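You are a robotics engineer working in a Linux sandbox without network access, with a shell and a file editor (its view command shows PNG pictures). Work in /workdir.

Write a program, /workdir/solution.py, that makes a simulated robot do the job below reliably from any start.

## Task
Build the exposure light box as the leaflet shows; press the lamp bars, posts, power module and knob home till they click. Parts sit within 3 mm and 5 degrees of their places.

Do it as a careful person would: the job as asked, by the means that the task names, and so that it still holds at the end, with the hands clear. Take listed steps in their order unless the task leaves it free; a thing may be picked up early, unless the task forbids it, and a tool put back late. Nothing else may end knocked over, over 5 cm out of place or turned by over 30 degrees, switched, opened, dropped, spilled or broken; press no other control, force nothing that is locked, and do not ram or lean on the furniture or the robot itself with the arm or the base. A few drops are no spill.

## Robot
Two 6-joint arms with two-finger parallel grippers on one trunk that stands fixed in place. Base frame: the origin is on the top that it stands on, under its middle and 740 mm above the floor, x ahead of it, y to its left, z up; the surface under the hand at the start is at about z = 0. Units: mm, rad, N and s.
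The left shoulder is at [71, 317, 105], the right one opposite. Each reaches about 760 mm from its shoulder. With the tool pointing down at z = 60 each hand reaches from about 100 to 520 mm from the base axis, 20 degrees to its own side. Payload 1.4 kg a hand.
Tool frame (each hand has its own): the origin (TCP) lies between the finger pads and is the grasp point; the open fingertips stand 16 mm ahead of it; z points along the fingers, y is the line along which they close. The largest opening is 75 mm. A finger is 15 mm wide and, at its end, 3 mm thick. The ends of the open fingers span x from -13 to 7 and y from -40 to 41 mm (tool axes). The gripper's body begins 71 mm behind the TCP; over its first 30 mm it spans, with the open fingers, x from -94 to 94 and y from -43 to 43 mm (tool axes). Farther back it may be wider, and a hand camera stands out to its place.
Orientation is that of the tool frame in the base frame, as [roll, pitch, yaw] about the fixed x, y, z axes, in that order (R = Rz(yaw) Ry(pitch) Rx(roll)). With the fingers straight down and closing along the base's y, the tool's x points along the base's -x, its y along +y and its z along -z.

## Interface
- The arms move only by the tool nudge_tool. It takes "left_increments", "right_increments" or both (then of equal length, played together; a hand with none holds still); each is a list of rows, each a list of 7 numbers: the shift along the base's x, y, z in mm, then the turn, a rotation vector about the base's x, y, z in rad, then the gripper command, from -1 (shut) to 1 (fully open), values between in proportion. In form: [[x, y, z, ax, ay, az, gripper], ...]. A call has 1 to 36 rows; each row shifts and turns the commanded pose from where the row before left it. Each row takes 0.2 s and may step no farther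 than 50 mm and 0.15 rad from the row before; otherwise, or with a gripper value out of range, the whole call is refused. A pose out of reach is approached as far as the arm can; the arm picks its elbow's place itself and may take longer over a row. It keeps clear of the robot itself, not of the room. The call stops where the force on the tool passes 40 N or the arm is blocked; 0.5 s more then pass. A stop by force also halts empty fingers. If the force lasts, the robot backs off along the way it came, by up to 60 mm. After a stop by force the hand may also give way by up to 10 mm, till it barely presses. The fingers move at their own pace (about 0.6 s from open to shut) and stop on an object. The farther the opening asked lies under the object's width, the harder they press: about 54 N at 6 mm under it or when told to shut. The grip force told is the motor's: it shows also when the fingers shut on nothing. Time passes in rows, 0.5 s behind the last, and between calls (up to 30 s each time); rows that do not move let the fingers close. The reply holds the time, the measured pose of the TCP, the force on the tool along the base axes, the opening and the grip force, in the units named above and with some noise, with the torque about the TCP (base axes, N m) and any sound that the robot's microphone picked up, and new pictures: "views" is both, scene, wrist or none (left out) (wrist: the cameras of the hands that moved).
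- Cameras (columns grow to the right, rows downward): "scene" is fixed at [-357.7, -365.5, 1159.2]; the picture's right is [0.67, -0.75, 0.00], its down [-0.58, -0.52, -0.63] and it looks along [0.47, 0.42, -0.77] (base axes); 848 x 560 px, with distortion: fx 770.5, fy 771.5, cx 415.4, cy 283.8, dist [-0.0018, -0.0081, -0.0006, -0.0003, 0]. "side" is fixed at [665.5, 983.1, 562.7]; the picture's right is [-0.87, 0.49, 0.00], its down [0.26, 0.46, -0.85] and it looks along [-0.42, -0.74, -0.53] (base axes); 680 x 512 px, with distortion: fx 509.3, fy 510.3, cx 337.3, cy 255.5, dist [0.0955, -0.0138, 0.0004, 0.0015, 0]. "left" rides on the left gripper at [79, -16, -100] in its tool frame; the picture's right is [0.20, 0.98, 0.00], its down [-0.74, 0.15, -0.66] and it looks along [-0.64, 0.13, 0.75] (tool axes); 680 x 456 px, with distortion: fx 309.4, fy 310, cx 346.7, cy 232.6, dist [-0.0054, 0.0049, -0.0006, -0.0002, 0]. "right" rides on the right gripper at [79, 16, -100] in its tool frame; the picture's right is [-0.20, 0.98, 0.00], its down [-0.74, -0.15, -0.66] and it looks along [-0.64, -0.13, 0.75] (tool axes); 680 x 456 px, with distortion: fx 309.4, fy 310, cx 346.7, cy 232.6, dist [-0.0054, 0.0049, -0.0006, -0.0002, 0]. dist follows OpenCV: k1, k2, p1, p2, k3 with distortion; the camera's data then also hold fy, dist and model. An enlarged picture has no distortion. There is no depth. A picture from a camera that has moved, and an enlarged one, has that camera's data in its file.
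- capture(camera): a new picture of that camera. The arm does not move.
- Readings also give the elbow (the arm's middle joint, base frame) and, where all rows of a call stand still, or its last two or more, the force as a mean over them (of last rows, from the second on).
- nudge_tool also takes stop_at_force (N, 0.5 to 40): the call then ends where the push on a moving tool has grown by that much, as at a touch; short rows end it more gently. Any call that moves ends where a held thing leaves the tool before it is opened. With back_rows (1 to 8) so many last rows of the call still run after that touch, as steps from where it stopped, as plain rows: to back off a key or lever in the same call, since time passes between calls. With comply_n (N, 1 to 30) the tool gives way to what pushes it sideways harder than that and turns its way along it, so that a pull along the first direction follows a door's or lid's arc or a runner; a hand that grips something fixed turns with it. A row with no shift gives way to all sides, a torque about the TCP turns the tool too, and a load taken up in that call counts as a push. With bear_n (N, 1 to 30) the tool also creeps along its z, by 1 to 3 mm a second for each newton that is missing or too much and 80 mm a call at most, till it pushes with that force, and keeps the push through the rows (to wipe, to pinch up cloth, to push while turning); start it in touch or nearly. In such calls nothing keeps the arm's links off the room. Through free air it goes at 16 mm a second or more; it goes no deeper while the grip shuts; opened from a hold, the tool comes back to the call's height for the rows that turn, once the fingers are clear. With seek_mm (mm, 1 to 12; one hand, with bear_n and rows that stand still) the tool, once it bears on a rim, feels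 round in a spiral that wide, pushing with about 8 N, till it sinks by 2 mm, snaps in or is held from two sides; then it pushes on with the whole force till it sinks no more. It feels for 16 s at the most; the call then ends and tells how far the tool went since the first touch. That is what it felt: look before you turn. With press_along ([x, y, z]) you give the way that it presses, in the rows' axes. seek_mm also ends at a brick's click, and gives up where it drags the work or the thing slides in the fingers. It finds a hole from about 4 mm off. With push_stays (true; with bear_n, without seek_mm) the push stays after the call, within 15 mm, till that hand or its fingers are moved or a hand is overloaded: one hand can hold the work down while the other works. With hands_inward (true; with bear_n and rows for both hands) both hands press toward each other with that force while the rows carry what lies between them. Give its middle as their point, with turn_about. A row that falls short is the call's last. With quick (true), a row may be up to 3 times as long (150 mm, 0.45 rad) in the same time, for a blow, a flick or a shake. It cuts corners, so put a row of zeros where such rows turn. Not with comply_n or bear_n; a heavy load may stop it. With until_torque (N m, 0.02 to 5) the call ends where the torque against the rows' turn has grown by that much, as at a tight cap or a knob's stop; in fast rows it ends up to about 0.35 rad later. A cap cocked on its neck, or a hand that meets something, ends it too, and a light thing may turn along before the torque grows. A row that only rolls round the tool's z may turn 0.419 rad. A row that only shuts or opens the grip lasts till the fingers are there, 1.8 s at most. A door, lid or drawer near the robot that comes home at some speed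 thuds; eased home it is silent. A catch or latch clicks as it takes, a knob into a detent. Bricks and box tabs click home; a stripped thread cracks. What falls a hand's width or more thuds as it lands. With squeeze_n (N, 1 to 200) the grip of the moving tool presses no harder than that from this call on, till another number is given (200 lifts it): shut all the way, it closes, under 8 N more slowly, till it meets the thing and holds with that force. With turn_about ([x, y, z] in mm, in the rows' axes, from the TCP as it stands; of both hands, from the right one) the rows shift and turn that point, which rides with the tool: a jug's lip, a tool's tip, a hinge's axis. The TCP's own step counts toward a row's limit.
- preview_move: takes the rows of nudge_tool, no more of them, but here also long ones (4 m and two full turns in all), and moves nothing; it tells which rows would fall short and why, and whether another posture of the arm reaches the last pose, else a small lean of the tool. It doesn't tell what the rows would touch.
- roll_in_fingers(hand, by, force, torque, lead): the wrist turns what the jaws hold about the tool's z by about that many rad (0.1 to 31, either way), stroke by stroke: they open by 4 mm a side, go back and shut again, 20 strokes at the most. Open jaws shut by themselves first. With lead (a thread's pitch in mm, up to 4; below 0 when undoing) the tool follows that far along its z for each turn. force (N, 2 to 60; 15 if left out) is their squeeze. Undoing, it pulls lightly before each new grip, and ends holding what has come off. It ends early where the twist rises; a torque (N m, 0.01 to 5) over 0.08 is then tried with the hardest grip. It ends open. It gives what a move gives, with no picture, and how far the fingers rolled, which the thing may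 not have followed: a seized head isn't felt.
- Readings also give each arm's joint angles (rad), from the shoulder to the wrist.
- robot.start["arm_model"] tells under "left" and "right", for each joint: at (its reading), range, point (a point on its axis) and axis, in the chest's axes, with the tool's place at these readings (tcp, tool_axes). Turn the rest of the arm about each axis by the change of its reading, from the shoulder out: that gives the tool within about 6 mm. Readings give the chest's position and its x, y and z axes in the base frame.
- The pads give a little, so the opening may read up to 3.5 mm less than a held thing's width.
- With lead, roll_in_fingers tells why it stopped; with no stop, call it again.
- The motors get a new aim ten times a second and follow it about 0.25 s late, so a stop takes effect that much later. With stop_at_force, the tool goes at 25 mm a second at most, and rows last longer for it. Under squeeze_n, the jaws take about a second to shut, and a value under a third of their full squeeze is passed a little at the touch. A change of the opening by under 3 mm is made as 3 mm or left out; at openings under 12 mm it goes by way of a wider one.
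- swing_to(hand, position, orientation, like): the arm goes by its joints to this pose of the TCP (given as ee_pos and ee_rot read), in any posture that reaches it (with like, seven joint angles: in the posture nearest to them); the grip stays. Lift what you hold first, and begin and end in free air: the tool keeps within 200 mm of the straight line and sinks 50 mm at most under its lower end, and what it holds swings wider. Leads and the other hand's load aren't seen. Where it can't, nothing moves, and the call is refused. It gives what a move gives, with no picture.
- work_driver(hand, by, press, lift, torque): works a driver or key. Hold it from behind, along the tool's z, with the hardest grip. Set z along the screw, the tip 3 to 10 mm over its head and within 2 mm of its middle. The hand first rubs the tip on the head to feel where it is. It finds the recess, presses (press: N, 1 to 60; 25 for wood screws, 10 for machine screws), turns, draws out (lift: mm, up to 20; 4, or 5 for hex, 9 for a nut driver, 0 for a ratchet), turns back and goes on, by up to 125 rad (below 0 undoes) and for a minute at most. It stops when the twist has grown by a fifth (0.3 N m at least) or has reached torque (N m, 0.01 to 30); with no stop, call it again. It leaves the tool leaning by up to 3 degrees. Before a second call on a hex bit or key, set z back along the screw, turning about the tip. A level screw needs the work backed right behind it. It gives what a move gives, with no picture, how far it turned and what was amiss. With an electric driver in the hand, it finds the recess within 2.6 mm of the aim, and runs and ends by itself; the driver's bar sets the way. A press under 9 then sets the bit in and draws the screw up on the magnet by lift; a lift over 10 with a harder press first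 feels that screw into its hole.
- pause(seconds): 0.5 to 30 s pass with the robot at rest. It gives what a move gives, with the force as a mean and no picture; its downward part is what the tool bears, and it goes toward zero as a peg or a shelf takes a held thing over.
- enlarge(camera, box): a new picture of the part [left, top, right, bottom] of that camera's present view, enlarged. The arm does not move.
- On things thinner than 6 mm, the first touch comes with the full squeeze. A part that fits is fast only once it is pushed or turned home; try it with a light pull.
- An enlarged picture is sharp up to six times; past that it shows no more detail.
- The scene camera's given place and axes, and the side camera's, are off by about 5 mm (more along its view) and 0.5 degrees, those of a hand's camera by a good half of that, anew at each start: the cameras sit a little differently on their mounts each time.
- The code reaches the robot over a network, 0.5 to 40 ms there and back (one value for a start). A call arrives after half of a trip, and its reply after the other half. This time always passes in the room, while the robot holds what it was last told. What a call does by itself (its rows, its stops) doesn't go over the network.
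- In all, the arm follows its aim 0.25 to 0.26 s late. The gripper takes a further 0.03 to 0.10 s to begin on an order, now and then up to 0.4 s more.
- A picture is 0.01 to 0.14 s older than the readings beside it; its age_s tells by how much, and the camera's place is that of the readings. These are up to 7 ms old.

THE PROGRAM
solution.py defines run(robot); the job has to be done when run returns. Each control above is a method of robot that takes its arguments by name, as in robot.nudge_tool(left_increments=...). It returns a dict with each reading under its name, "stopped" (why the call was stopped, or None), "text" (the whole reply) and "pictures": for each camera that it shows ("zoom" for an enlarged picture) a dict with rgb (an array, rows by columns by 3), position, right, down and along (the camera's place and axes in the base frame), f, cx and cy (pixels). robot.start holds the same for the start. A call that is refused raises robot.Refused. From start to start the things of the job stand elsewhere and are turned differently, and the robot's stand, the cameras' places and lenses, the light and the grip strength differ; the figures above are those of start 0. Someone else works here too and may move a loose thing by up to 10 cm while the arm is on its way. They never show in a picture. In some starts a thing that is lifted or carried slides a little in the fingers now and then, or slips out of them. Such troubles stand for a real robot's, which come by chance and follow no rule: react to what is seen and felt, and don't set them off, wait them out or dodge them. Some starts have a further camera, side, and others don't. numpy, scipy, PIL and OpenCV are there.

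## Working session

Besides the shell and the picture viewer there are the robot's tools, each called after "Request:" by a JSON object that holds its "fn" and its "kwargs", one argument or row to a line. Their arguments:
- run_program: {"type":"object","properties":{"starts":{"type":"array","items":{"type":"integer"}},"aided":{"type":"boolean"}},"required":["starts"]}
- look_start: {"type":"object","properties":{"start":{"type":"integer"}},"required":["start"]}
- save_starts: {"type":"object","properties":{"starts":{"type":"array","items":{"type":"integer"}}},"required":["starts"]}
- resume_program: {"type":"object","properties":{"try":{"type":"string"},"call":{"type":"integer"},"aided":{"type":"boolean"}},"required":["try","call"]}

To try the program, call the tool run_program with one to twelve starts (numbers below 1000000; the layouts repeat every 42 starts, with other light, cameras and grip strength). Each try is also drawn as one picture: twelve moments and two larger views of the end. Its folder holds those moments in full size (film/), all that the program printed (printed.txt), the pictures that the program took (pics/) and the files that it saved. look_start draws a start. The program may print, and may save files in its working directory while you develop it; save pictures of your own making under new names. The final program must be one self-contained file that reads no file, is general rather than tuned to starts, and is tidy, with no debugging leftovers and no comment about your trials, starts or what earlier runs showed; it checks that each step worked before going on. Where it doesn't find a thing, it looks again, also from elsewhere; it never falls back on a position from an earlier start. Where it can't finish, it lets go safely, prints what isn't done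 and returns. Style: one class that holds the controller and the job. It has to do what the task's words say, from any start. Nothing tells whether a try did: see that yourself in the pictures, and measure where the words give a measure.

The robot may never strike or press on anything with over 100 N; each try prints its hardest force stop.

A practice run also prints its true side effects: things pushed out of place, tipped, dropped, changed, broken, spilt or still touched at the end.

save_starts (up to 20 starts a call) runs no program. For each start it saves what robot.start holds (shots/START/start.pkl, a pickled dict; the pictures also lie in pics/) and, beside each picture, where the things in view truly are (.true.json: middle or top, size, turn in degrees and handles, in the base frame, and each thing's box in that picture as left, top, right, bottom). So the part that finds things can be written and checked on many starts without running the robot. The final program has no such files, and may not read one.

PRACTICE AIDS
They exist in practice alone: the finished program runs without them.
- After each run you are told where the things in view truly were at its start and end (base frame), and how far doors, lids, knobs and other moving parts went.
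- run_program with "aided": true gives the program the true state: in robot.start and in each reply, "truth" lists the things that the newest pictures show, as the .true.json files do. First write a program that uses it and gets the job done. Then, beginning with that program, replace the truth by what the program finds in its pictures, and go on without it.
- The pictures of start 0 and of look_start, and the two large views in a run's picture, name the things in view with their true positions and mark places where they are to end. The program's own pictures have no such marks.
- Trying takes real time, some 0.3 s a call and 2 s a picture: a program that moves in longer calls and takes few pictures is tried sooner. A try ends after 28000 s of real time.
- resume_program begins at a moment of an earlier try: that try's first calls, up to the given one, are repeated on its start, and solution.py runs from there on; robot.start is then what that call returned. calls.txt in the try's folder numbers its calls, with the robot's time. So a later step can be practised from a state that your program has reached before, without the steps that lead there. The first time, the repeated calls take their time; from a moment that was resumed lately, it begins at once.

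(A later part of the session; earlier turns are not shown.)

```bash
cd /workdir && cat src/q_handle.py src/r_fit.py src/s_job.py
```

```text
    # ------------------------------------------------------------ taking and putting

    def eased(self, arm, T):
        """The tool pose T, leant just so far that it is well within reach."""
        axis = unit(np.cross(T[:3, 3] - carry(arm.stand, ARM_FOOT[arm.name]), EZ))
        angles = np.array(sorted(np.linspace(-0.6, 0.6, 121), key=abs))
        options = np.array([turned(T, np.r_[0, 0, 0, axis * angle], carry(T, PAD)) for angle in angles])
        return options[np.argmax(np.minimum(self.solve(arm, options)[1], 0.015))]

    def rise(self, arm, height, pace=15):
        self.straight(arm, shifted(self.tool(arm), EZ * height), pace)

    def come_over(self, arm, T, height):
        """Brings the tool from anywhere to a height above a pose."""
        self.travel(arm, self.solve(arm, self.eased(arm, shifted(T, EZ * height)))[0])

    def inspect(self, arm, part, T):
        """Looks at a part closely from near the tool pose T, and corrects its pose. Tells whether it is still there."""
        sort, near = part.kind, self.solve(arm, self.eased(arm, shifted(T, EZ * 70)))[0]
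        points = carry(part.pose, skin(sort.hull, 30, 6))

        def worth(q, seen, sight):
            far = np.linalg.norm(sight.mean(1), axis=1)
            return seen.mean(1) ** 3 / np.maximum(far, 200) * np.exp(-np.linalg.norm(q - near, axis=1))

        self.post(arm, self.vantage(arm, points[::len(points) // 40 + 1], worth, 30, near, part)[0])
        shots, bodies = self.pictures([arm.name], points, 15), self.bodies(part)
        middle = carry(part.pose, sort.middle)
        axis = part.pose[:3, 0] if abs(part.pose[2, 2]) > 0.7 else unit(np.cross(part.pose[:3, 2], EZ))
        rolls = [laid(sort, turned(part.pose, np.r_[0, 0, 0, axis * k * np.pi / 2], middle)) for k in (1, 2, 3)]
        fits = [examine(sort.form, T, shots, bodies, CLOSELY) for T in [part.pose] + rolls * (len(sort.rests) == 4)]
        fit = max(fits, key=credit)
        trace('inspect', sort.name, [round(f.evidence) for f in fits], fit.share, fit.colour, fit.views, 'moved', told(motion(part.pose, fit.pose)), 'true', off(self, sort, fit.pose))
        if convincing(fit):
            part.pose, part.seen_by = fit.pose, arm
        return convincing(fit)

    def relocate(self, arm, part, T):
        """Looks at a part from near the tool pose T, and looks for it if it isn't there."""
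        if not self.inspect(arm, part, T):
            self.find(part)

    def widest(self, arm, part, q, least):
        """The opening, of some mm over the least, that keeps the fingers clear of all but the part."""
        room = lambda opening: min(self.clearance(arm, q[None], opening, self.bodies(part), alone=True)[0], 3)
        return max(np.minimum(least + np.arange(8, -1, -2), FULL_OPEN), key=room)

    def straddle(self, arm, part, T):
        """Brings the open fingers round a part to the tool pose T, corrected by a last look."""
        height, pad, trim = self.depth(part, T), carry(T, PAD), np.zeros(3)
        self.come_over(arm, T, height + 27)
        self.settle(arm, shifted(T, EZ * (height + 12)))
        fit = self.sight(arm, part)
        if not convincing(fit):
            raise RuntimeError(f'the {part.kind.name} is not where it was')
        seen = self.eye(arm.name) @ fit.seen[arm.name] if arm.name in fit.seen else fit.pose
        T = shifted(T, (carry(seen @ inv(part.pose), pad) - pad) * (1, 1, 0.5))
        for _ in range(4):
            self.settle(arm, shifted(T, trim + EZ * (height + 5)), (0.5,))
            self.straight(arm, shifted(T, trim), 6, force=0)
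            miss = carry(self.tool(arm), PAD) - carry(T, PAD)
            trace('at grasp', miss)
            if miss[2] < 5:
                return
            trim += np.r_[self.random.normal(size=2) * 0.7 - 0.4 * miss[:2].clip(-3, 3), 0]
            self.straight(arm, shifted(T, EZ * (height + 10)), rest=0, force=0)
        raise RuntimeError(f'the fingers do not get round the {part.kind.name}')

    def take(self, move):
        """Grips a part and lifts it. Fingers that meet it askew bear down, so as not to ride over it."""
        arm, part, twist = move.arm, move.take.part, move.take.twist
        T, part.seen_by = tools_at(move.take.pose, move.grasp[None], twist)[0], None
        opening = self.widest(arm, part, self.solve(arm, T)[0], opening_for(move.width, twist))
        self.fingers(arm, opening, 1)
        self.straddle(arm, part, T)
        if twist.any():
            self.bear(arm, BEAR)
        self.fingers(arm, 0, 6, squeeze_n=200)
        trace('shut', arm.opening, told(motion(T, self.tool(arm))))
        if twist.any():
            self.bear(arm, 0)
        if not -4 < arm.opening - move.width < 2 + 20 * np.linalg.norm(twist):
            self.fingers(arm, opening, 4)
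            raise RuntimeError(f'the fingers missed the {part.kind.name}')
        arm.part, arm.source, arm.width, arm.pinch = part, move.take, move.width, carry(move.grasp, PAD)
        arm.hold = arm.lie = inv(move.grasp)
        if part.kind.floats and (twist.any() or np.abs(arm.pinch[:2]).min() > 1):
            arm.hold = inv(self.tool(arm)) @ move.take.pose
            return self.haul(arm)
        self.rise(arm, move.take.rise, 8)
        self.rise(arm, 25)
        self.sight_hold(arm)

    def haul(self, arm):
        """Slides a part that is too heavy for the grip on it to where it can be taken better, and lets go."""
        sort, tool, bodies = arm.part.kind, self.tool(arm), self.bodies(arm.part)
        slid = lambda d: turned(tool, d, carry(tool, PAD))

        def cost(d):
            room = self.solve(arm, slid(d) @ arm.hold @ sort.turns[:, None] @ sort.grasps)[1]
            return (sort.costs + 0.15 / (room.clip(0) + 0.1) - 20 * room.clip(None, 0)).min() + abs(d[5])

        for d in sorted(self.random.normal(size=(1500, 6)) * (60, 60, 0, 0, 0, 0.2), key=cost):
            tools = np.array([slid(d * share) for share in np.linspace(0.1, 1, 10)])
            (q, room), poses = self.solve(arm, tools), tools @ arm.hold
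            if (room.min() > 0.015 and np.ptp(ground(poses[:, :3, 3])) == 0
                    and body_distance(np.array([carry(T, sort.skin) for T in poses]), 0, bodies[2:]).min() > 6
                    and self.clearance(arm, q, arm.opening, bodies).min() > 0):
                trace('haul', told(d), cost(d))
                self.follow(arm, paced(arm.name, [self.joints(arm), *q], 5), force=0.5)
                break
        self.release(arm, at_rest(sort, self.tool(arm) @ arm.hold))

    def depth(self, part, T):
        """How far the fingertips of a tool at T are below a part's top."""
        return carry(part.pose, part.kind.skin)[:, 2].max() - carry(T, PAD)[2] + 7

    def sight(self, arm, part, learn=False):
        """Measures the pose of a part from where the hands are, and may refit the arm there. Gives the fit."""
        self.send(arm, [arm.aim])
        shots = self.pictures(SIDE, carry(part.pose, part.kind.skin), 35)
        fit = examine(part.kind.form, part.pose, shots, self.bodies(part), CLOSELY)
        trace('sight', fit.share, fit.colour, fit.views, 'reg', [s.note for s in shots], 'moved', told(motion(part.pose, fit.pose)), 'sd', told(fit.doubt), 'true', off(self, part.kind, fit.pose))
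        for shot in shots:
            if learn and shot.name == arm.name and shot.evidence > 40:
                self.refit(arm, shot.pose, shot.doubt @ shot.doubt.T, shot.spot)
        return fit

    def watch(self, arm, part):
        """Posts a free hand where its camera sees the part in the other hand, and from a new side."""
        points = carry(part.pose, skin(part.kind.hull[:1], 999))
        points = np.vstack([points + EZ * 3, points - EZ * 20])
        others = unit([points.mean(0) - self.eye(name)[:3, 3] for name in self.cameras if name != arm.name])

        def worth(q, seen, sight):
            far, line = np.linalg.norm(sight.mean(1), axis=1), unit(sight.mean(1))
            apart = np.linalg.norm(np.cross(line[:, None], others), axis=2).min(1)
            return seen.mean(1) ** 3 * np.minimum(apart, 0.5) * np.clip(-line[:, 2], 0, 0.55) / (abs(far - 380) + 600)

        self.post(arm, self.vantage(arm, points, worth, 55, of=part, alone=False)[0])

    def sight_hold(self, arm):
        """Measures where the held part is, and how it lies in the fingers."""
        part, fits = arm.part, []
        self.send(arm, [arm.aim])
        shots = self.pictures(SIDE, carry(part.pose, part.kind.skin), 45)
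        mount = inv(self.tool(arm)) @ self.eye(arm.name)
        tool = next((shot.pose @ inv(mount) for shot in shots if shot.name == arm.name), self.tool(arm))
        guess = tool @ shifted(arm.lie, -EY * carry(arm.lie, arm.pinch))
        for slide in (1.5, 4, 9):
            spread = (slide, 0.7, slide, 0.02, 0.022 * slide, 0.015)
            fits.append(examine(part.kind.form, guess, shots, self.bodies(part), spread, tool @ pose(PAD), arm.name))
            if fits[-1].share > 0.85:
                break
        fit = max(fits, key=lambda fit: fit.amount * (fit.share - 0.25))
        trace('hold', arm.opening, [round(f.share, 2) for f in fits], fit.colour, fit.views, 'reg', [s.note for s in shots], 'moved', told(motion(part.pose, fit.pose)), 'sd', told(fit.doubt), 'true', off(self, part.kind, fit.pose))
        if not convincing(fit, held=True):
            raise RuntimeError(f'the {part.kind.name} is not made out in the fingers')
        part.pose, arm.hold = fit.pose, inv(self.tool(arm)) @ fit.pose
        arm.lie = mount @ fit.seen[arm.name] if arm.name in fit.seen else arm.hold

    def release(self, arm, T):
        """Opens the fingers and draws them up and off the part, which stays at pose T."""
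        self.bear(arm, 0)
        part, arm.part = arm.part, None
        part.pose = T
        self.fingers(arm, self.widest(arm, part, self.joints(arm), opening_for(arm.width)), 4, squeeze_n=200)
        self.rise(arm, self.depth(part, self.tool(arm)) + 5, 8)
        self.rise(arm, 25)

    def put_down(self, arm, stop):
        """Sets the held part down on the table."""
        part, T = arm.part, stop.pose @ inv(arm.hold)
        self.come_over(arm, T, 25)
        self.settle(arm, shifted(T, EZ * 8), (1,))
        self.straight(arm, shifted(T, -EZ * 2), 4, force=0)
        self.release(arm, at_rest(part.kind, part.pose))

    # ------------------------------------------------------------ fitting

    def hover(self, arm, stop):
        """Holds the part just over its seat, and measures it there till it is where it was taken to be."""
        part = arm.part
        for _ in range(3):
            self.settle(arm, shifted(stop.pose, EZ * HOVER) @ inv(arm.hold), (0.7, 0.4))
            before = part.pose
            self.sight_hold(arm)
            if np.abs(carry(before, part.kind.sole) - carry(part.pose, part.kind.sole)).max() < 1.5:
                break

    def enter(self, arm, stop, loose):
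        """Sets the held part lightly on the mouth of its seat, again and again till it sinks in.

        A loose grip lets a part that has to come aslant lie flat there.
        """
        part, sort, trim, seen = arm.part, arm.part.kind, np.zeros(3), 0
        sunk = lambda: (carry(stop.pose, sort.sole) - carry(part.pose, sort.sole))[:, 2].min()
        self.come_over(arm, stop.pose @ inv(arm.hold), 25)
        self.watch(self.other(arm), part)
        self.sight_hold(arm)
        for attempt in range(16):
            if attempt >= seen:
                self.hover(arm, stop)
                seen = attempt + 4 * (sort.clicks and not loose)
            aim = shifted(stop.pose, np.r_[self.random.normal(size=2) * min(0.08 * attempt, 0.8), 0])
            T = shifted(aim, trim) @ inv(arm.hold)
            self.settle(arm, shifted(T, EZ * HOVER), (0.3,))
            self.straight(arm, shifted(T, -EZ * (sort.bite + 3)), 3, force=0)
            trim += 0.3 * np.clip(aim[:3, 3] - part.pose[:3, 3], -2, 2) * (1, 1, 0)
            trace('land', attempt, told(motion(stop.pose, part.pose)), sunk(), arm.force)
            if loose:
                self.fingers(arm, 0, squeeze_n=4)
                self.follow(arm, [true_joints(arm.goal, arm.error)] * 4, force=2.5)
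                trace('  loose', told(motion(stop.pose, part.pose)), sunk())
            elif not sort.clicks:
                self.sight_hold(arm)
                trace('  seen', told(motion(stop.pose, part.pose)), sunk())
            if sunk() > sort.bite:
                return
            if loose:
                self.bear(arm, 0)
                self.fingers(arm, 0, squeeze_n=200)
            self.straight(arm, shifted(T, EZ * (HOVER + 6 * (not sort.clicks))), 10, rest=0, force=0)
        raise RuntimeError(f'the {sort.name} does not go into its seat')

    def lower(self, arm, seat, force):
        """Takes a part that has entered its seat down to the bottom. A long way is gone with a light grip."""
        part = arm.part
        begin = pose(part.pose[:3, 3], seat[:3, :3]) @ inv(arm.hold)
        way = part.pose[2, 3] - seat[2, 3] + 1
        if way > 20:
            self.fingers(arm, 0, squeeze_n=5)
        tools = np.array([self.eased(arm, shifted(begin, -EZ * d)) for d in np.linspace(0, way, int(abs(way) / 8) + 2)])
        self.follow(arm, paced(arm.name, [self.joints(arm), *self.solve(arm, tools)[0]], 5), force=force)
        trace('lowered', told(motion(seat, part.pose)), arm.force, arm.opening)

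    def press(self, arm):
        """Pushes down ever harder, as far as the soft joints allow, till a click is heard. Tells whether it was."""
        q = self.joints(arm)
        for force in np.unique(np.minimum(np.arange(8, 37, 4), 0.31 / np.abs(press_lead(q)).max())):
            if 'snap' in self.heard:
                break
            self.follow(arm, [q] * 3, rest=2, force=force)
            trace('  press', force, told(motion(self.tool(arm, q), self.tool(arm))), arm.force, self.heard)
        self.follow(arm, [q] * 5, force=1)
        return 'snap' in self.heard

    def centre(self, arm, seat):
        """Sets a part that has play in its seat down anew till it lies in the middle."""
        trim = np.zeros(3)
        for _ in range(5):
            miss = (arm.part.pose - seat)[:3, 3] * (1, 1, 0)
            trace('centre', miss)
            if np.linalg.norm(miss) < 0.8:
                break
            trim -= 0.6 * miss.clip(-2, 2)
            T = shifted(seat, trim) @ inv(arm.hold)
            self.straight(arm, shifted(T, EZ * 4), 3, rest=0, force=0)
            self.straight(arm, shifted(T, -EZ * 1.5), 3, force=0)

    def tamp(self, part):
        """Presses a part that lies in its seat home with shut fingertips. Tells whether it clicked."""
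        top = carry(part.pose, EZ * part.kind.skin[:, 2].max())
        leans = self.random.normal(size=(3000, 3)) * (0.2, 0.2, 0)
        spins = about(2, self.random.uniform(-np.pi, np.pi, len(leans))) @ rot(EY * np.pi)
        tools = np.array([pose(top - R @ TIP, R) for R in Rotation.from_rotvec(leans).as_matrix() @ spins])

        def best(arm):
            q, room = self.solve(arm, tools)
            cost = 0.15 / (room.clip(-0.09) + 0.1) + 4 * (leans ** 2).sum(1) + 100 * np.abs(press_lead(q)).max(1)
            few = np.argsort(cost)[:100]
            cost = cost[few] + 3 / self.clearance(arm, q[few], 0, self.bodies(part), alone=True).clip(0.01)
            return cost.min(), arm, tools[few[cost.argmin()]]

        _, arm, T = min(map(best, self.arms.values()), key=lambda option: option[0])
        self.fingers(arm, 0, 4)
        self.come_over(arm, T, 25)
        self.settle(arm, shifted(T, EZ * 8))
        self.straight(arm, shifted(T, -EZ * 3), 3, force=0)
        trace('tamp', arm.name, told(motion(T, self.tool(arm))), np.degrees(np.arccos(-T[2, 2])))
        clicked = self.press(arm)
        self.bear(arm, 0)
        self.rise(arm, 30, 8)
        return clicked

    def insert(self, arm, stop):
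        """Fits the held part into its seat, lets go, and checks that it sits there."""
        part, sort, self.heard = arm.part, arm.part.kind, ''
        loose = sort.clicks and stop.pose[2, 2] < np.cos(0.05)
        self.enter(arm, stop, loose)
        if sort.floats:
            self.lower(arm, stop.seat, 0)
            self.centre(arm, stop.seat)
        elif not loose:
            self.lower(arm, stop.seat, 1)
            if sort.clicks:
                self.press(arm)
        self.release(arm, stop.seat)
        fit, clicked = self.sight(arm, part, learn=True), 'snap' in self.heard
        trace('SEATED', sort.name, clicked, told(motion(stop.seat, fit.pose)))
        if convincing(fit):
            part.pose = fit.pose
        elif not clicked:
            self.rise(arm, sort.entry)
            self.relocate(arm, part, self.tool(arm))
        miss = carry(part.pose, sort.skin) - carry(stop.seat, sort.skin)
        if sort.clicks:
            home = clicked or (np.abs(miss) < (2.5, 2.5, sort.entry + 2)).all() and self.tamp(part)
        else:
            home = np.abs(miss).max() < 3.5 and np.linalg.norm(miss.mean(0) * (1, 1, 0.7)) < 2.4
        if not home:
            raise RuntimeError(f'the {sort.name} did not go home')
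        part.pose = part.seat = stop.seat

    # ------------------------------------------------------------ the job

    def advance(self, sort, seat):
        """Does the next thing that brings a part to the seat."""
        holder = next((arm for arm in self.arms.values() if arm.part), None)
        lost = next((part for part in self.parts if part.pose is None and part.kind is sort), None)
        if lost and not holder:
            return self.find(lost)
        move = self.plan(sort, seat, holder)
        if move is None:
            if holder:
                self.put_down(holder, holder.source)
            else:
                for part in [part for part in self.parts if part.kind is sort and part.seat is None]:
                    self.find(part)
            raise RuntimeError(f'no arm can bring a {sort.name} to its place')
        if holder:
            (self.put_down if move.put.place else self.insert)(holder, move.put)
        elif move.take.part.seen_by is move.arm:
            self.take(move)
        else:
            self.relocate(move.arm, move.take.part, move.take.pose @ move.grasp)

    def recover(self):
        """Brings the hands into free air after a mishap."""
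        for arm in self.arms.values():
            self.send(arm, [arm.aim] * 3, squeeze_n=200)
            if arm.part and arm.opening < 0.4 * arm.width:
                part, arm.part = arm.part, None
                part.pose = at_rest(part.kind, part.pose)
            if self.tool(arm)[2, 3] < 170:
                self.rise(arm, 40)

    def filled(self, sort, seat):
        return any(p.kind is sort and p.seat is not None and np.allclose(p.seat[:, 3], seat[:, 3]) for p in self.parts)

    def fill(self, sort, seat):
        for _ in range(16):
            if self.filled(sort, seat):
                return
            checkpoint(self)
            self.advance(sort, seat)
        raise RuntimeError(f'a {sort.name} gets no nearer to its place')

    def persist(self, tries, step, *details):
        """Does a step, over again and with more random choices after each mishap. Tells whether it got done."""
        for mishaps in range(tries):
            try:
                if mishaps:
                    self.recover()
                self.dither = 0.25 * mishaps
                step(*details)
                return True
            except (RuntimeError, ValueError, self.robot.Refused) as trouble:
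                print(f'Mishap: {trouble}')
                trace('MISHAP', repr(trouble) if isinstance(trouble, RuntimeError) else __import__('traceback').format_exc())
        return False

    def withdraw(self):
        """Puts back what the hands still hold, and takes them clear of the work."""
        self.recover()
        for arm in self.arms.values():
            if arm.part:
                self.put_down(arm, arm.source)
        for arm in sorted(self.arms.values(), key=lambda arm: -self.tool(arm)[2, 3]):
            self.travel(arm, parked(arm.name))

    def build(self):
        """Does the whole job in the leaflet's order, and tells what is left undone."""
        steps = [(sort, seat) for sort in self.kinds for seat in sort.seats]
        ready = self.persist(2, self.find_plate) and self.persist(3, self.survey)
        while ready and steps and self.persist(6, self.fill, *steps[0]):
            steps.pop(0)
        if not self.persist(3, self.withdraw):
            print('The hands could not be taken clear.')
        print('Not fitted: ' + ', '.join(sort.name for sort, _ in steps) if steps else 'The light box is built.')
```

```bash
cd /workdir && cat src/d_vision.py src/e_search.py
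```

```text
# ---------------------------------------------------------------- pictures

# Doubts about a pose, as shifts and turns in kit axes.
ROUGHLY, CLOSELY = (5, 5, 1.5, 0.04, 0.04, 0.1), (2, 2, 1.5, 0.03, 0.03, 0.03)
HAND_DOUBT, FIXED_DOUBT = np.diag(np.repeat((2.2, 0.007), 3)), np.diag(np.repeat((1.2, 0.002), 3))


def shot_of(picture):
    """A picture with its camera's data and its colour gradients, which are kept in hundredths."""
    axes = np.array([picture[k] for k in ('right', 'down', 'along')], float).T
    image = cv2.GaussianBlur(np.asarray(picture['rgb'], np.float32), (0, 0), 0.8)
    gx, gy = (cv2.Sobel(image, -1, *order, scale=12.5).round().astype(np.int16) for order in ((1, 0), (0, 1)))
    dist = picture.get('dist')
    return Record(pose=pose(picture['position'], Rotation.from_matrix(axes).as_matrix()),
                  focal=np.array([picture['f'], picture.get('fy') or picture['f']]),
                  centre=np.array([picture['cx'], picture['cy']]) - 0.5,
                  dist=np.zeros(5) if dist is None else np.array(dist, float),
                  image=image.round().astype(np.uint8), gx=gx, gy=gy, size=np.array(image.shape[1::-1]),
                  hidden=np.zeros(image.shape[:2], np.uint8), bodies=[],
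                  noise=max(0.35, float(np.percentile(np.linalg.norm(gx[::3, ::3] / 100, axis=2), 40))),
                  white=np.percentile(image[::4, ::4], 95, axis=(0, 1)).astype(np.float32) + 1)


def project(shot, P):
    """Pixels of points in the camera's axes."""
    xy = P[..., :2] / np.maximum(P[..., 2:], 1.0)
    x, y = np.clip(xy[..., 0], -2, 2), np.clip(xy[..., 1], -2, 2)
    k1, k2, p1, p2, k3 = shot.dist
    r = np.minimum(x * x + y * y, 2.2)
    bend = np.stack([2 * p1 * x * y + p2 * (r + 2 * x * x), 2 * p2 * x * y + p1 * (r + 2 * y * y)], -1)
    return (xy * (1 + r * (k1 + r * (k2 + r * k3)))[..., None] + bend) * shot.focal + shot.centre


def fineness(shot, point):
    """Pixels per mm at a point."""
    return shot.focal[0] / np.linalg.norm(point - shot.pose[:3, 3], axis=-1)


def sample(image, uv, mode=cv2.INTER_LINEAR):
    """The image's values at pixels uv (rows, columns, 2)."""
    return cv2.remap(image, np.ascontiguousarray(np.clip(uv, -9999, 9999), np.float32), None, mode)


def in_view(shot, P, border=4, cover=2):
    """Which points, in the camera's axes, lie in the picture and aren't behind an arm (2) or also a finger (1)."""
    uv = project(shot, P)
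    ok = (P[..., 2] > 25) & (uv >= border).all(-1) & (uv < shot.size - border - 1).all(-1)
    px = np.where(ok[..., None], uv + 0.5, 0).astype(int)
    return ok & (shot.hidden[px[..., 1], px[..., 0]] < cover)


def blocked(eye, P, bodies, shrink=0.25):
    """Which lines of sight from eye to the points P pass through bodies, given as (pose, boxes)."""
    hit = np.zeros(len(P), bool)
    for T, boxes in bodies:
        back = inv(T)
        o = carry(back, eye)
        d = carry(back, P) - o
        d = 1 / np.where(np.abs(d) < 1e-9, 1e-9, d)[:, None]
        mid, half = (boxes[:, :3] - o) * d, (boxes[:, 3:] - shrink) * np.abs(d)
        near, far = (mid - half).max(-1), (mid + half).min(-1)
        hit |= ((near < far) & (far > 0) & (near < 1)).any(-1)
    return hit


def showing(shot, form, T, bodies=()):
    """Indices of the edge points of a shape at pose T that the picture should show."""
    eye = shot.pose[:3, 3]
    sight = unit(carry(inv(T), eye) - form.points)
    a, b = (sight * form.face).sum(1), (sight * form.other).sum(1)
    outline = (a * b < 0) & ((np.maximum(a, b) > 0.03) | form.smooth)
    crease = (np.minimum(a, b) >= 0) & (np.maximum(a, b) > 0.15) & ~form.smooth
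    ok = (outline | crease) & (np.abs((sight * form.along).sum(1)) < 0.97)
    ok &= in_view(shot, carry(inv(shot.pose) @ T, form.points))
    i = np.flatnonzero(ok)
    return i[~blocked(eye, carry(T, form.points[i]), [(T, form.boxes), *shot.bodies, *bodies])]


def drawn(shot, form, index, T):
    """Pixels and picture normals of edge points, for the shape's pose T in the camera's axes."""
    P = carry(T, form.points[index])
    uv = project(shot, P)
    t = unit(project(shot, P + 0.2 * form.along[index] @ T[:3, :3].T) - uv)
    return uv, np.c_[-t[:, 1], t[:, 0]]


def edge_profiles(shot, form, index, C, reach):
    """How clearly an edge of the right direction lies at each pixel across the edge points, up to reach pixels off.

    Also gives the exact offsets of those edges, and how much each point counts, which is less where they crowd.
    """
    uv, normal = drawn(shot, form, index, C)
    steps = np.arange(-np.ceil(reach) - 1, np.ceil(reach) + 2)
    at = uv[:, None] + steps[:, None] * normal[:, None]
    gx, gy = (sample(g, at, cv2.INTER_CUBIC) / 100 for g in (shot.gx, shot.gy))
    nx, ny = normal[:, :1, None], normal[:, 1:, None]
    across, along = gx * nx + gy * ny, gy * nx - gx * ny
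    tone = form.tone[index]
    strength = np.where(tone.any(1)[:, None], (across * tone[:, None]).sum(2), np.linalg.norm(across, axis=2))
    clean = np.maximum(strength - 1.2 * np.linalg.norm(along, axis=2) - 1.2 * shot.noise, 0)[:, 1:-1]
    low, mid, high = strength[:, :-2], strength[:, 1:-1], strength[:, 2:]
    offsets = steps[1:-1] + np.clip(0.5 * (high - low) / np.maximum(2 * mid - low - high, 1e-6), -1, 1)
    spacing = np.linalg.norm(np.diff(uv, axis=0), axis=1)
    return (clean / (clean + 4 * shot.noise + 2) * (mid >= low) * (mid > high), offsets,
            np.minimum(np.r_[spacing, 5], np.r_[5, spacing]).clip(0, 5) / 5)


def match_edges(shot, form, index, C, reach):
    """For each edge point, the offset and the clearness of the best picture edge within reach, and its weight."""
    clear, offsets, room = edge_profiles(shot, form, index, C, reach)
    best = np.arange(len(index)), (clear * np.exp(-0.7 * (offsets / reach) ** 2)).argmax(1)
    return offsets[best], clear[best], room


def linearised(views, x):
    """For each view that shows its shape: what to match, its pixels per mm, and how far its edges move with x.

    A view is (shot, shape, function from the unknowns x to the shape's pose, bodies that may hide it).
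    """
    for shot, form, place, bodies in views:
        back, T = inv(shot.pose), place(x)
        index = showing(shot, form, T, bodies)
        if len(index) > 1:
            uv, normal = drawn(shot, form, index, back @ T)
            near = np.array([back @ place(x + d) for d in np.eye(len(x)) * 1e-4])
            P = form.points[index] @ np.swapaxes(near[:, :3, :3], 1, 2) + near[:, None, :3, 3]
            slopes = ((project(shot, P) - uv) * normal).sum(2).T / 1e-4
            yield (shot, form, index, back @ T), shot.focal[0] / np.linalg.norm(P[0].mean(0)), slopes


def hunt(views, spread):
    """The unknowns, anywhere within about twice their spread, that put most edges of the shapes on picture edges."""
    random, tables = np.random.default_rng(0), []
    for match, _, slopes in linearised(views, np.zeros(len(spread))):
        reach = int(np.clip(2.5 * np.linalg.norm(slopes * spread, axis=1).max(), 3, 150))
        clear, _, room = edge_profiles(*match, reach)
        some = random.permutation(len(room))[:350]
        votes = np.minimum(3 * clear[some], 1) * room[some, None] * len(room) / len(some)
        tables.append((np.float32(votes), np.float32(slopes[some] * spread), reach))
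    best = np.zeros((1, len(spread)), np.float32)
    for scatter, keep in ((1.2, 40), (0.3, 12), (0.12, 4), (0.05, 1)):
        tries = best[random.integers(len(best), size=1200)] + scatter * random.normal(size=(1200, len(spread)))
        tries = np.vstack([best, np.float32(tries)])
        score = -0.5 * (tries ** 2).sum(1)
        for votes, slopes, reach in tables:
            width = 2 * int(max(1, reach * scatter / 25)) + 1
            votes = cv2.blur(cv2.dilate(votes, np.ones((1, width))), (width, 1))
            at = np.clip(tries @ slopes.T + reach + 0.5, 0, 2 * reach).astype(int)
            score += votes[np.arange(len(votes)), at].sum(1)
        best = tries[np.argsort(-score)[:keep]]
    return best[0] * spread


def fit_edges(views, spread, reaches, x=0):
    """Fits unknowns x, of the given spread about zero, to picture edges within each reach (mm) in turn.

    Gives x and its covariance.
    """
    information = prior = np.diag(np.asarray(spread, float) ** -2)
    x = x + np.zeros(len(prior))
    for reach in reaches:
        rows = []
        for match, scale, slopes in linearised(views, x):
            pixels = max(2.0, reach * scale)
            offset, clear, room = match_edges(*match, pixels)
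            rows.append(np.c_[offset, clear * room, np.full(len(room), pixels), slopes])
        if rows:
            (offset, weight, pixels), J, step = np.vstack(rows).T[:3], np.vstack(rows)[:, 3:], 0 * x
            for narrowing in np.geomspace(1, 6, 5):
                miss = (J @ step - offset) / np.maximum(pixels / narrowing, 0.5)
                w = weight / (1 + miss ** 2) ** 2 / np.maximum(1.0, pixels / 3) ** 2
                information = J.T @ (J * w[:, None]) + prior
                step = np.linalg.solve(information, J.T @ (w * offset) - prior @ x)
            x = x + step
    return x, inv(information)


def support(shot, form, T, bodies=()):
    """How much of a shape's edges shows, the share that the picture bears out, and the share of its right colour."""
    index, C = showing(shot, form, T, bodies), inv(shot.pose) @ T
    if len(index) < 2:
        return 0.0, 0.0, 0.0
    slack = max(1.2, 0.4 * fineness(shot, T[:3, 3]))
    offset, clear, room = match_edges(shot, form, index, C, slack + 0.5)
    share = (np.minimum(clear * 4, 1) / (1 + (offset / slack) ** 4) * room).sum() / (room.sum() + 1)
    right = [[0.5]]
    for colour, box in form.paints:
        P = skin([box * (1, 1, 1, 0.8, 0.6, 0.6)], box[3:].max() / 5)
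        P = P[in_view(shot, carry(C, P), cover=1) & ~blocked(shot.pose[:3, 3], carry(T, P), bodies)]
        if len(P):
            right.append(colour_share(colour, sample(shot.image, project(shot, carry(C, P))[None])[0] / shot.white))
    return room.sum(), share, np.concatenate(right).mean()


def convincing(fit, held=False):
    """Whether a fit is believed. Gloss can hide a part's colour; many good edges or a grip on it make up for that."""
    enough = 0.56 if fit.colour > 0.35 or held else 0.7 if fit.colour > 0.1 or fit.amount > 250 else 1
    return fit.amount > 25 and fit.share > enough


def credit(fit):
    """How well a fit is borne out; in doubt, a part is taken to stand upright."""
    return fit.evidence * (1.15 if fit.pose[2, 2] > 0.7 else 1)


def examine(form, T, shots, bodies, spread, frame=None, carrier=None):
    """Fits a shape from a guess in the shots that show it best, each of which may be aimed a little off.

    spread is the doubt about the guess, in the frame or else about the shape's middle in kit axes. The guess
    shares the error of the camera named as its carrier. Gives the pose, also in each camera's axes,
    and how well the shots bear it out.
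    """
    middle = carry(T, form.points.mean(0))
    worth = [len(showing(shot, form, T, bodies)) * min(fineness(shot, middle), 2.5) for shot in shots]
    shots = [shots[i] for i in np.argsort(worth)[::-1][:4] if worth[i] > 0]
    frame = pose(middle) if frame is None else frame
    local = inv(frame) @ T
    errors = [shot.doubt @ np.eye(6, 6 + 6 * len(shots), 6 + 6 * k) for k, shot in enumerate(shots)]
    shared = sum((e for e, shot in zip(errors, shots) if shot.name == carrier), np.zeros((6, 6 + 6 * len(shots))))
    place = lambda x, error=0: turned(nudged(frame, x[:6]) @ local, (error - shared) @ x, middle)
    views = [(shot, form, functools.partial(place, error=e), bodies) for e, shot in zip(errors, shots)]
    spread = np.r_[spread, np.ones(6 * len(shots))]
    x, covariance = fit_edges(views, spread, (2.5, 1.5, 1, 0.5), hunt(views, spread))
    amount, share, colour = np.reshape([support(s, form, where(x), bodies) for s, _, where, _ in views], (-1, 3)).T
    shares = share.tolist()  # DEV
    share, colour = (float(amount @ v / (amount.sum() + 1)) for v in (share, colour))
    lever = np.array([motion(place(x), place(x + d)) / 1e-4 for d in np.eye(len(x)) * 1e-4])
    return Record(pose=place(x), seen={s.name: inv(s.pose) @ where(x) for s, _, where, _ in views},
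                  views=[(s.name, round(a), round(h, 2), (e @ x)[:3].round(1).tolist()) for e, s, a, h in zip(errors, shots, amount, shares)],  # DEV
                  share=share, colour=colour, amount=amount.sum(), doubt=np.sqrt(np.diag(lever.T @ covariance @ lever)),
                  evidence=amount.sum() * (share - 0.25) * min(colour, 0.55))


def plan_view(shots, middle, half, cell, relief=True):
    """The pictures laid over each other as seen from above; with relief, heights count from the ground.

    Gives the cells' places as complex numbers, and a function of a height and a colour's name (or 'edge')
    that tells the spectrum of how much of it is there. An edge's direction counts twice in its phase.
    """
    counts = [fft.next_fast_len(int(2 * h / cell)) for h in half]
    x, y = np.meshgrid(*[(c + (np.arange(n) - n / 2) * cell).astype(np.float32) for c, n in zip(middle, counts)])
    base = ground(np.dstack([x, y])) * relief

    @functools.lru_cache(2)
    def slices(z):
        found = []
        for shot in shots:
            P = carry(inv(shot.pose), np.dstack([x, y, base + z])).astype(np.float32)
            seen = cv2.erode(in_view(shot, P, cover=1).astype(np.uint8), np.ones((3, 3)))
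            if seen.any():
                far = np.linalg.norm(P, axis=2)
                fine = shot.focal[0] / far
                image = cv2.GaussianBlur(shot.image, (0, 0), max(0.3, 0.3 * cell * np.median(fine[seen > 0])))
                weight = seen * (max(shot.pose[2, 3] - z, 1) / far) ** 2 * np.minimum(fine, 1)
                found.append((sample(image, project(shot, P)) / shot.white, weight.astype(np.float32)))
        return found

    @functools.lru_cache(None)
    def layer(z, what):
        total, weights = np.zeros(x.shape, np.complex64), 0.03
        for rgb, weight in slices(z):
            if what == 'edge':
                tone = np.log(rgb + 0.08)
                slope = (cv2.Scharr(tone, -1, 1, 0) + 1j * cv2.Scharr(tone, -1, 0, 1)) / 32
                value = -(slope ** 2).sum(2) / ((np.abs(slope) ** 2).sum(2) + 0.008)
            else:
                value = colour_share(what, rgb)
            total, weights = total + value * weight, weights + weight
        return fft.fft2((total / weights).astype(np.complex64))

    return Record(places=x + 1j * y, layer=layer, cell=cell)


def probes(form, T, cell):
    """What a plan view shows of a shape at pose T: for each height and layer, places and their weights."""
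    R, spot = T[:3, :3], lambda P: P[:, 0] + 1j * P[:, 1]
    P, along = carry(T, form.points), form.along @ R.T
    spacing = np.linalg.norm(np.diff(P, axis=0), axis=1)
    length = np.minimum(np.r_[spacing, 4], np.r_[4, spacing])
    length *= (np.maximum(form.face @ R[2], form.other @ R[2]) > 0.7) & (np.abs(along[:, 2]) < 0.7) & ~form.smooth
    level = np.round(P[:, 2] / 4) * 4
    found = [(z, 'edge', spot(P[level == z]), (spot(along).conj() ** 2 * length / length.sum())[level == z])
             for z in np.unique(level) if length[level == z].sum() > 0.12 * length.sum()]
    for colour in dict(form.paints):
        boxes = [box for name, box in form.paints if name == colour]
        low, high = np.percentile(carry(T, skin(boxes, 999)), (0, 100), axis=0)
        z = np.round((0.25 * low[2] + 0.75 * high[2]) / 4) * 4
        grid = np.mgrid[low[0] - 12:high[0] + 12:cell / 2, low[1] - 12:high[1] + 12:cell / 2].reshape(2, -1).T
        local = carry(inv(T), np.c_[grid, np.full(len(grid), (low[2] + high[2]) / 2)])
        away = np.min([box_distance(local, box) for box in boxes], 0)
        inside, around = away < 0, (away > 4) & (away < 12)
        weight = (inside / inside.sum() - 0.6 * around / around.sum()) / len(dict(form.paints))
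        found.append((z, colour, spot(grid)[inside | around], weight[inside | around]))
    return sorted(found, key=lambda probe: probe[0])


def sweep(plan, form, T, count, span=2 * np.pi):
    """The likeliest poses, with their scores, of a shape that lies as at T but shifted and turned on the table."""
    wanted, size = probes(form, T, plan.cell), plan.places.shape
    radius = np.linalg.norm(carry(T, form.points)[:, :2], axis=1).max()
    best, turn = np.full(size, -9.0), np.zeros(size)
    n = int(span * radius / (1.6 * plan.cell)) + 1
    for yaw in (np.arange(n) - (n - 1) / 2) * span / n:
        total = 0
        for z, what, at, weight in wanted:
            p = -at * np.exp(1j * yaw) / plan.cell
            kernel = np.zeros(size, np.complex64)
            np.add.at(kernel, (np.round(p.imag).astype(int) % size[0], np.round(p.real).astype(int) % size[1]),
                      (weight * (np.exp(-2j * yaw) if what == 'edge' else 1)).astype(np.complex64))
            total = total + fft.fft2(kernel) * plan.layer(z, what)
        score = fft.ifft2(total).real
        turn[score > best] = yaw
        best = np.maximum(best, score)
    peaks = np.flatnonzero(best >= cv2.dilate(best, np.ones((5, 5))))
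    return [(best.flat[i], flat(plan.places.flat[i].real, plan.places.flat[i].imag, 0, turn.flat[i]) @ T)
            for i in peaks[np.argsort(-best.flat[peaks])[:count]]]
```

```bash
cd /workdir && cat src/n_look.py src/o_find.py
```

```text
    # ------------------------------------------------------------ looking

    def eye(self, name, q=None):
        """The pose of a camera."""
        if name not in SIDE:
            return self.stand @ self.cameras[name].mount
        return self.tool(self.arms[name], q) @ nudged(self.cameras[name].mount, self.arms[name].error[12:18])

    def mask(self, shot, name, depth=np.inf):
        """Notes in a shot what the robot hides, as far as it is nearer than depth."""
        shot.hidden[:], shot.bodies = 0, []
        for arm in self.arms.values():
            P, r, T = self.balls(arm)
            boxes = finger_boxes(arm.opening)
            shot.bodies.append((T, boxes))
            for finger in np.split(boxes, 2):
                corners = carry(inv(shot.pose) @ T, skin(finger, 999, 1.5))
                if corners[:, 2].min() > 5:
                    cv2.fillConvexPoly(shot.hidden, cv2.convexHull(project(shot, corners).astype(np.int32)), 1)
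            P = carry(inv(shot.pose), P)
            solid_part = np.r_[HAND[:, 4] == 0, np.ones(len(r) - len(HAND), bool)]
            for i in np.flatnonzero(solid_part & (P[:, 2] > 1.5 * r + 10) & (P[:, 2] < depth + r)
                                    & (np.abs(P[:, :2]).max(1) < 2 * P[:, 2])):
                size = int(shot.focal[0] * (r[i] + 3) / P[i, 2])
                cv2.circle(shot.hidden, project(shot, P[i]).astype(int).tolist(), size, 2, -1)

    def picture(self, name, around=None):
        """A new shot, enlarged to the given points if they take up little of the view."""
        camera, eye, depth, box = self.cameras[name], self.eye(name), np.inf, None
        if around is not None:
            P = carry(inv(eye), around)
            uv, depth = np.clip(project(camera, P), 0, camera.size), P[:, 2].mean()
            half = camera.size / 2 * max((np.ptp(uv, axis=0) / camera.size).max(), 1 / 5)
            middle = np.clip((uv.min(0) + uv.max(0)) / 2, half, camera.size - half)
            if half[0] < 0.4 * camera.size[0]:
                box = np.r_[middle - half, middle + half].round().astype(int).tolist()
        if box:
            shot = shot_of(self.robot.enlarge(camera=name, box=box)['pictures']['zoom'])
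        else:
            shot = shot_of(self.robot.capture(camera=name)['pictures'][name])
        shot.name, shot.pose, shot.white = name, eye, camera.white
        shot.doubt = HAND_DOUBT if name in SIDE else FIXED_DOUBT
        self.mask(shot, name, depth)
        return shot

    def pictures(self, names, points, margin):
        """Shots of the points and their surroundings, from the named cameras and the fixed ones that see them."""
        around = np.vstack([points + margin * step for step in (EX, -EX, EY, -EY)])
        shots = []
        for name, camera in self.cameras.items():
            camera.pose = self.eye(name)
            P = carry(inv(camera.pose), points)
            self.mask(camera, name, P[:, 2].mean())
            if (name in names or name not in SIDE) and in_view(camera, P).mean() > 0.1:
                shots.append(self.register(self.picture(name, around), points.mean(0)))
        return shots

    def register(self, shot, spot):
        """Corrects a shot's pose by what it shows of the box so far, and notes the doubt that is left about a spot."""
        hiding = lambda own: [(p.pose, p.kind.hull + (0, 0, 0, 1, 1, 1)) for p in self.parts
                              if p.pose is not None and p is not own]
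        known = [(p.kind.form, p.pose, hiding(p) + [(np.eye(4), np.array([PLATE]))]) for p in self.parts
                 if p.seat is not None and p.kind.clicks] + [(self.plate, np.eye(4), hiding(None))]
        views = [(shot, form, functools.partial(turned, T, pivot=spot), bodies) for form, T, bodies in known
                 if len(showing(shot, form, T, bodies)) > 5]
        fits = []
        for spread in np.outer((1, 2, 3.5), np.diag(shot.doubt)):
            x, covariance = fit_edges(views, spread, (1.5, 0.7, 0), hunt(views, spread))
            amount, share, _ = np.reshape([support(s, form, place(x), b) for s, form, place, b in views], (-1, 3)).T
            fits.append((amount @ (share - 0.55), x, covariance))
            if amount @ (share - 0.75) >= 0:
                break
        evidence, x, covariance = max(fits, key=lambda fit: fit[0])
        shot.note = shot.name, x[:3].round(1).tolist(), round(evidence)  # DEV
        shot.evidence, shot.spot = evidence, spot
        if evidence > 8:
            shot.pose = inv(turned(np.eye(4), x, spot)) @ shot.pose
            shot.doubt = np.linalg.cholesky(covariance + np.diag(np.repeat((0.15, 0.001), 3) ** 2))
        return shot

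    def fit_plate(self, shot, T):
        """Fits the plate from a guess. Gives the fit's support, the pose as seen, and that pose's covariance."""
        for reaches in ((14, 9, 5, 3), (2, 0, 0)):
            view = (shot, self.plate, functools.partial(nudged, T), [])
            x, covariance = fit_edges([view], (25, 25, 25, 0.06, 0.06, 0.08), reaches)
            T = nudged(T, x)
        whole = min(1, len(showing(shot, self.plate, T)) / len(self.plate.points) / 0.6)
        return Record(share=support(shot, self.plate, T)[1] * whole, pose=T, covariance=covariance)

    def locate_plate(self, shot, middle=(0, -25), half=(280, 280), span=0.4):
        """The best fit of the plate anywhere in a part of the table."""
        plan = plan_view([shot], middle, half, 5, relief=False)
        best = self.fit_plate(shot, np.eye(4))
        for height in (0, 20, -20, None):
            if best.share < 0.92:
                guesses = ([best.pose @ pose(EY * y) for y in (-36, 36, -72, 72)] if height is None else
                           [T for _, T in sweep(plan, self.plate, pose(EZ * height), 3, span)])
                best = max([best] + [self.fit_plate(shot, T) for T in guesses], key=lambda fit: fit.share)
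        return best

    def balance(self, shot, T):
        """Takes the plate's top as the camera's white."""
        P = carry(inv(shot.pose) @ T, skin([solid(x, -25, PLATE_TOP, PLATE_TOP, 10, 220) for x in (-88, 88)], 10))
        P = P[in_view(shot, P, cover=1)]
        if len(P):
            shot.white[:] = np.percentile(sample(shot.image, project(shot, P)[None])[0], 65, axis=0)

    def find_plate(self):
        """Finds the base plate roughly, from any camera, and sets the kit's axes by it."""
        def fits():
            for swings in SWINGS:
                for arm, swing in zip(self.arms.values(), swings):
                    arm.grip = -0.7
                    self.park(arm, swing)
                for name in sorted(self.cameras, key=lambda n: n in SIDE):
                    yield self.locate_plate(self.picture(name), (450, 0), (480, 800), 2 * np.pi)

        found = next((fit for fit in fits() if fit.share > 0.72), None)
        if found is None:
            raise RuntimeError('the base plate was not found')
        self.stand = inv(flat(*found.pose[:2, 3], 0, heading(found.pose)))
        for arm in self.arms.values():
            arm.stand = self.stand
        self.fixtures = [(np.eye(4), np.array([box])) for box in (TABLE, MAT, BACK_WALL, PLATE)] + [LEAFLET]

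    def vantage(self, arm, points, worth, room, near=None, of=None, alone=True):
        """The clear posture from which the hand's camera sees the points best, and how good it is.

        worth gives that from the postures, from which points each sees, and from the lines of sight to them.
        If they are points of a part, what stands in front of them counts too.
        """
        camera, now = self.cameras[arm.name], self.joints(arm)
        camera.pose = self.eye(arm.name)
        self.mask(camera, arm.name, 150)
        toward = carry(inv(arm.stand), points) - ARM_FOOT[arm.name]
        q = self.random.uniform((-0.7, -0.8, -0.9, 0.2, -0.9, -1.8), (0.7, 1.2, 1.0, 1.42, 0.9, 1.8), (6000, 6))
        q[:, 0] = np.clip(q[:, 0] + self.random.choice(np.arctan2(toward[:, 1], toward[:, 0]), len(q)), -2.2, 2.2)
        if near is not None:
            scatter = self.random.normal(size=q.shape) * self.random.uniform(0.03, 0.4, (len(q), 1)) * (0.4, 1, 1, 1, 1, 1)
            q = np.clip(near + scatter, JOINT_LOW + 0.1, JOINT_HIGH - 0.1)
        q[0] = now
        C = self.eye(arm.name, q).astype(np.float32)
        score = np.zeros(len(q))
        for some in np.split(np.arange(len(q)), 12):
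            sight = points.astype(np.float32) - C[some, None, :3, 3]
            score[some] = worth(q[some], in_view(camera, sight @ C[some, :3, :3], 15, 1), sight)
        score *= (self.tool(arm, q)[:, 2, 3] > room + 25) & (wrist_radius(q) > 90)
        score *= np.exp(-0.08 * np.abs(q - now).max(1))
        best = np.argsort(-score)[:250]
        best = best[self.clearance(arm, q[best], arm.opening, self.bodies(), alone=alone) > room][:80]
        if not len(best):
            return now, 0.0
        if of is not None:
            P, r, _ = self.balls(self.other(arm))
            hiding = self.bodies(of)[3:] + [(np.eye(4), np.c_[P, np.outer(r, [0.9] * 3)])] * (not alone)
            score[best] *= [1.01 - blocked(eye, points, hiding).mean() for eye in C[best, :3, 3]]
        return q[best[score[best].argmax()]], score[best].max()

    def sight_plate(self, arm):
        """Looks at the plate from a posture unlike the earlier ones, and refits the arms' errors. Gives the shot."""
        before = [s.read for s in arm.sightings]
        spots = skin([solid(0, -25, PLATE_TOP, PLATE_TOP, 270, 270)], 70)[::2]

        def worth(q, seen, sight):
            far = np.linalg.norm(sight.mean(1), axis=1)
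            novel = np.min([np.linalg.norm((q - b) * (1, 1, 1, 1.5, 1.5, 0.7), axis=1) for b in before] or [1], 0)
            return seen.mean(1) ** 3 * -sight[:, 0, 2] / far / np.maximum(far, 300) * np.minimum(novel, 2.0) ** 1.5

        self.post(arm, self.vantage(arm, spots, worth, 45)[0])
        shot = self.picture(arm.name, spots * (1.25, 1.25, 1) if len(before) > 1 else None)
        fit = self.locate_plate(shot)
        share, T, covariance = fit.share, fit.pose, fit.covariance
        trace('sight', arm.name, share, gap(np.eye(4), T) * [1, 1, 1, 57, 57, 57], arm.read)
        if share < 0.78:
            return None
        self.balance(shot, T)
        shot.pose = inv(T) @ shot.pose
        self.refit(arm, shot.pose, covariance * 0.3, np.zeros(3))
        return shot

    def refit(self, arm, eye, covariance, spot):
        """Notes where the hand's camera is, with its covariance about a spot, and fits the arm's errors anew."""
        lever = np.stack([gap(eye, turned(eye, d, spot)) / 1e-4 for d in np.eye(6) * 1e-4], 1)
        doubt = lever @ covariance @ lever.T + np.diag(np.repeat((0.4, 0.002), 3) ** 2)
        arm.sightings.append(Record(read=arm.read, eye=eye, weight=inv(np.linalg.cholesky(doubt))))
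        own, foot = arm.sightings, pose(ARM_FOOT[arm.name])
        stand = lambda error: nudged(self.stand @ foot, error[18:]) @ inv(foot)

        def misses(u):
            error = u * ARM_SPREAD
            tools = stand(error) @ tool_pose(arm.name, true_joints(np.array([s.read for s in own]), error))
            off = gap(np.array([s.eye for s in own]), tools @ nudged(self.cameras[arm.name].mount, error[12:18]))
            return np.concatenate([u] + [s.weight @ d for s, d in zip(own, off)])

        fit = least_squares(misses, arm.error / ARM_SPREAD, loss='soft_l1', f_scale=2.5, max_nfev=25)
        arm.error = fit.x * ARM_SPREAD
        arm.stand = stand(arm.error)

    def calibrate(self):
        """Learns where the hands and all cameras truly are against the plate. Gives the shots taken."""
        shots = []
        for arm in sorted(self.arms.values(), key=lambda a: np.linalg.norm(carry(self.stand, ARM_FOOT[a.name]))):
            good = (shot for shot in (self.sight_plate(arm) for _ in range(14)) if shot)
            own = list(itertools.islice(good, 8))
            if len(own) < 4:
                raise RuntimeError(f'the {arm.name} camera does not make out the plate')
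            shots += own
            trace(arm.name, np.degrees(arm.error[:6]), np.degrees(arm.error[6:12]), arm.error[12:15], np.degrees(arm.error[15:18]), arm.error[18:21], np.degrees(arm.error[21:]))
            self.park(arm)
        waiting = [name for name in self.cameras if name not in SIDE]
        for swings in SWINGS[:3]:
            for arm, swing in zip(self.arms.values(), swings if waiting else ()):
                self.park(arm, swing)
            for name in list(waiting):
                shot = self.picture(name, skin([PLATE], 999, 50))
                fit = self.locate_plate(shot, span=0.05)
                trace(name, fit.share, gap(np.eye(4), fit.pose) * [1, 1, 1, 57, 57, 57])
                if fit.share > 0.78:
                    self.balance(shot, fit.pose)
                    self.cameras[name].mount = inv(fit.pose @ self.stand) @ shot.pose
                    waiting.remove(name)
        for name in waiting:
            del self.cameras[name]
        return shots

    def scan(self, shots, points, most):
        """Adds shots from the hands until the points on the table have all been seen well."""
        def quality(seen, sight):
            far = np.linalg.norm(sight, axis=-1)
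            return seen * (sight[..., 2] / far) ** 2 * np.minimum(400 / far, 1.2)

        def lacking():
            got = sum(quality(in_view(s, carry(inv(s.pose), points), cover=1), points - s.pose[:3, 3]) for s in shots)
            return np.exp(-2.0 * got) * np.ones(len(points))

        for _ in range(most):
            need = lacking()
            worth = lambda q, seen, sight: (1 - np.exp(-2.0 * quality(seen, sight))) @ need / len(points)
            (q, gain), arm = max(((self.vantage(arm, points, worth, 45), arm) for arm in self.arms.values()
                                  if arm.part is None), key=lambda option: option[0][1])
            trace('scan', arm.name, gain, need.mean(), need.max())
            if gain < 0.02:
                break
            self.park(self.other(arm))
            self.post(arm, q)
            shots.append(self.picture(arm.name))
        return shots

    def overview(self):
        """Enlarged shots of the whole table from the fixed cameras."""
        tiles = [skin([solid(x, -170, 0, 0, 460, 600)], 999) for x in (-400, 0, 400)]
        return [self.picture(name, tile) for name in self.cameras if name not in SIDE for tile in tiles]

    def table_points(self):
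        """Points over the part of the table that the arms can reach."""
        P = skin([solid(0, -170, 0, 0, 1400, 600)], 60)[::2]
        far = np.min([np.linalg.norm(P - carry(self.stand, foot), axis=1) for foot in ARM_FOOT.values()], 0)
        return P[(far < 740) & (far > 90) & (box_distance(P, np.array(PLATE)) > 1)]

    # ------------------------------------------------------------ finding the parts

    def vacant(self, form, T):
        """Whether a shape at pose T is on the table and runs into nothing that is known."""
        P = carry(T, skin(form.boxes, 12, -2))
        return (box_distance(T[:3, 3] * (1, 1, 0), np.array(TABLE)) < 1
                and body_distance(P[P[:, 2] > ground(P) + 1][None], 0, self.bodies()).min(initial=0) > -0.5)

    def search(self, sort, plan, shots):
        """Gives poses to the parts of a sort that have none, as far as the shots show them."""
        missing = [part for part in self.parts if part.kind is sort and part.pose is None]
        guesses = [laid(sort, T) for rest in sort.rests * bool(missing)
                   for score, T in sweep(plan, sort.form, rest, len(sort.seats) + 2, np.pi) if score > 0.45]
        fits = [examine(sort.form, T, shots, self.bodies(), ROUGHLY) for T in guesses if self.vacant(sort.form, T)]
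        for fit in sorted(fits, key=credit, reverse=True):
            if missing and convincing(fit) and self.vacant(sort.form, fit.pose):
                missing.pop().pose = fit.pose
                trace('found', sort.name, fit.share, fit.colour, fit.amount, fit.pose[:3, 3], fit.pose[2, :3])

    def search_rack(self, rack, plan, shots):
        """Finds a filled rack, and so its parts. Tells whether it did."""
        form, boxes, members = rack
        guesses = (shifted(T, EZ * ground(T[:3, 3])) for _, T in sweep(plan, form, np.eye(4), 60))
        for T in itertools.islice((T for T in guesses if self.vacant(form, T)), 10):
            fit = examine(form, T, shots, self.bodies(), (6, 6, 1.5, 0.005, 0.005, 0.04))
            trace('rack', fit.share, fit.colour, fit.pose[:3, 3])
            if convincing(fit) and fit.colour > 0.62:
                self.fixtures.append((fit.pose, boxes))
                for sort, at in members:
                    next(p for p in self.parts if p.kind is sort and p.pose is None).pose = fit.pose @ pose(at)
                return True
        return False

    def survey(self):
        """Learns the robot's errors and finds the parts. Till then the hands keep above them all."""
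        self.headroom = 70
        shots, racks = self.calibrate(), kit_racks(self.kinds)
        for _ in range(3):
            shots = self.scan(shots + self.overview(), self.table_points(), 10)
            plan = plan_view(shots, (0, -130), (720, 380), 4)
            racked = [sort.name for rack in racks for sort, _ in rack[2]]
            for sort in self.kinds[::-1]:
                if sort.name not in racked:
                    self.search(sort, plan, shots)
            racks, shots = [rack for rack in racks if not self.search_rack(rack, plan, shots)], []
            if all(part.pose is not None for part in self.parts):
                break
        self.headroom = 0

    def find(self, part):
        """Looks for a part, first round where it last was, and then all over the table."""
        areas = [((0, -130), (720, 380), 4)] * 2
        if part.pose is not None:
            reach = 150 + np.linalg.norm(part.kind.skin[:, :2], axis=1).max()
            areas = [(carry(part.pose, part.kind.middle)[:2], (reach, reach), 3)] * 2 + areas
        part.pose = part.seen_by = None
        for middle, half, cell in areas:
            for arm in self.arms.values():
                self.park(arm)
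            points = self.table_points()
            points = points[(np.abs(points[:, :2] - middle) < np.array(half) - 20).all(1)]
            shots = self.scan(self.overview() if cell > 3 else self.pictures([], points, 0), points, 8 if cell > 3 else 3)
            self.search(part.kind, plan_view(shots, middle, half, cell), shots)
            if part.pose is not None:
                return
        raise RuntimeError(f'a {part.kind.name} was not found')
```

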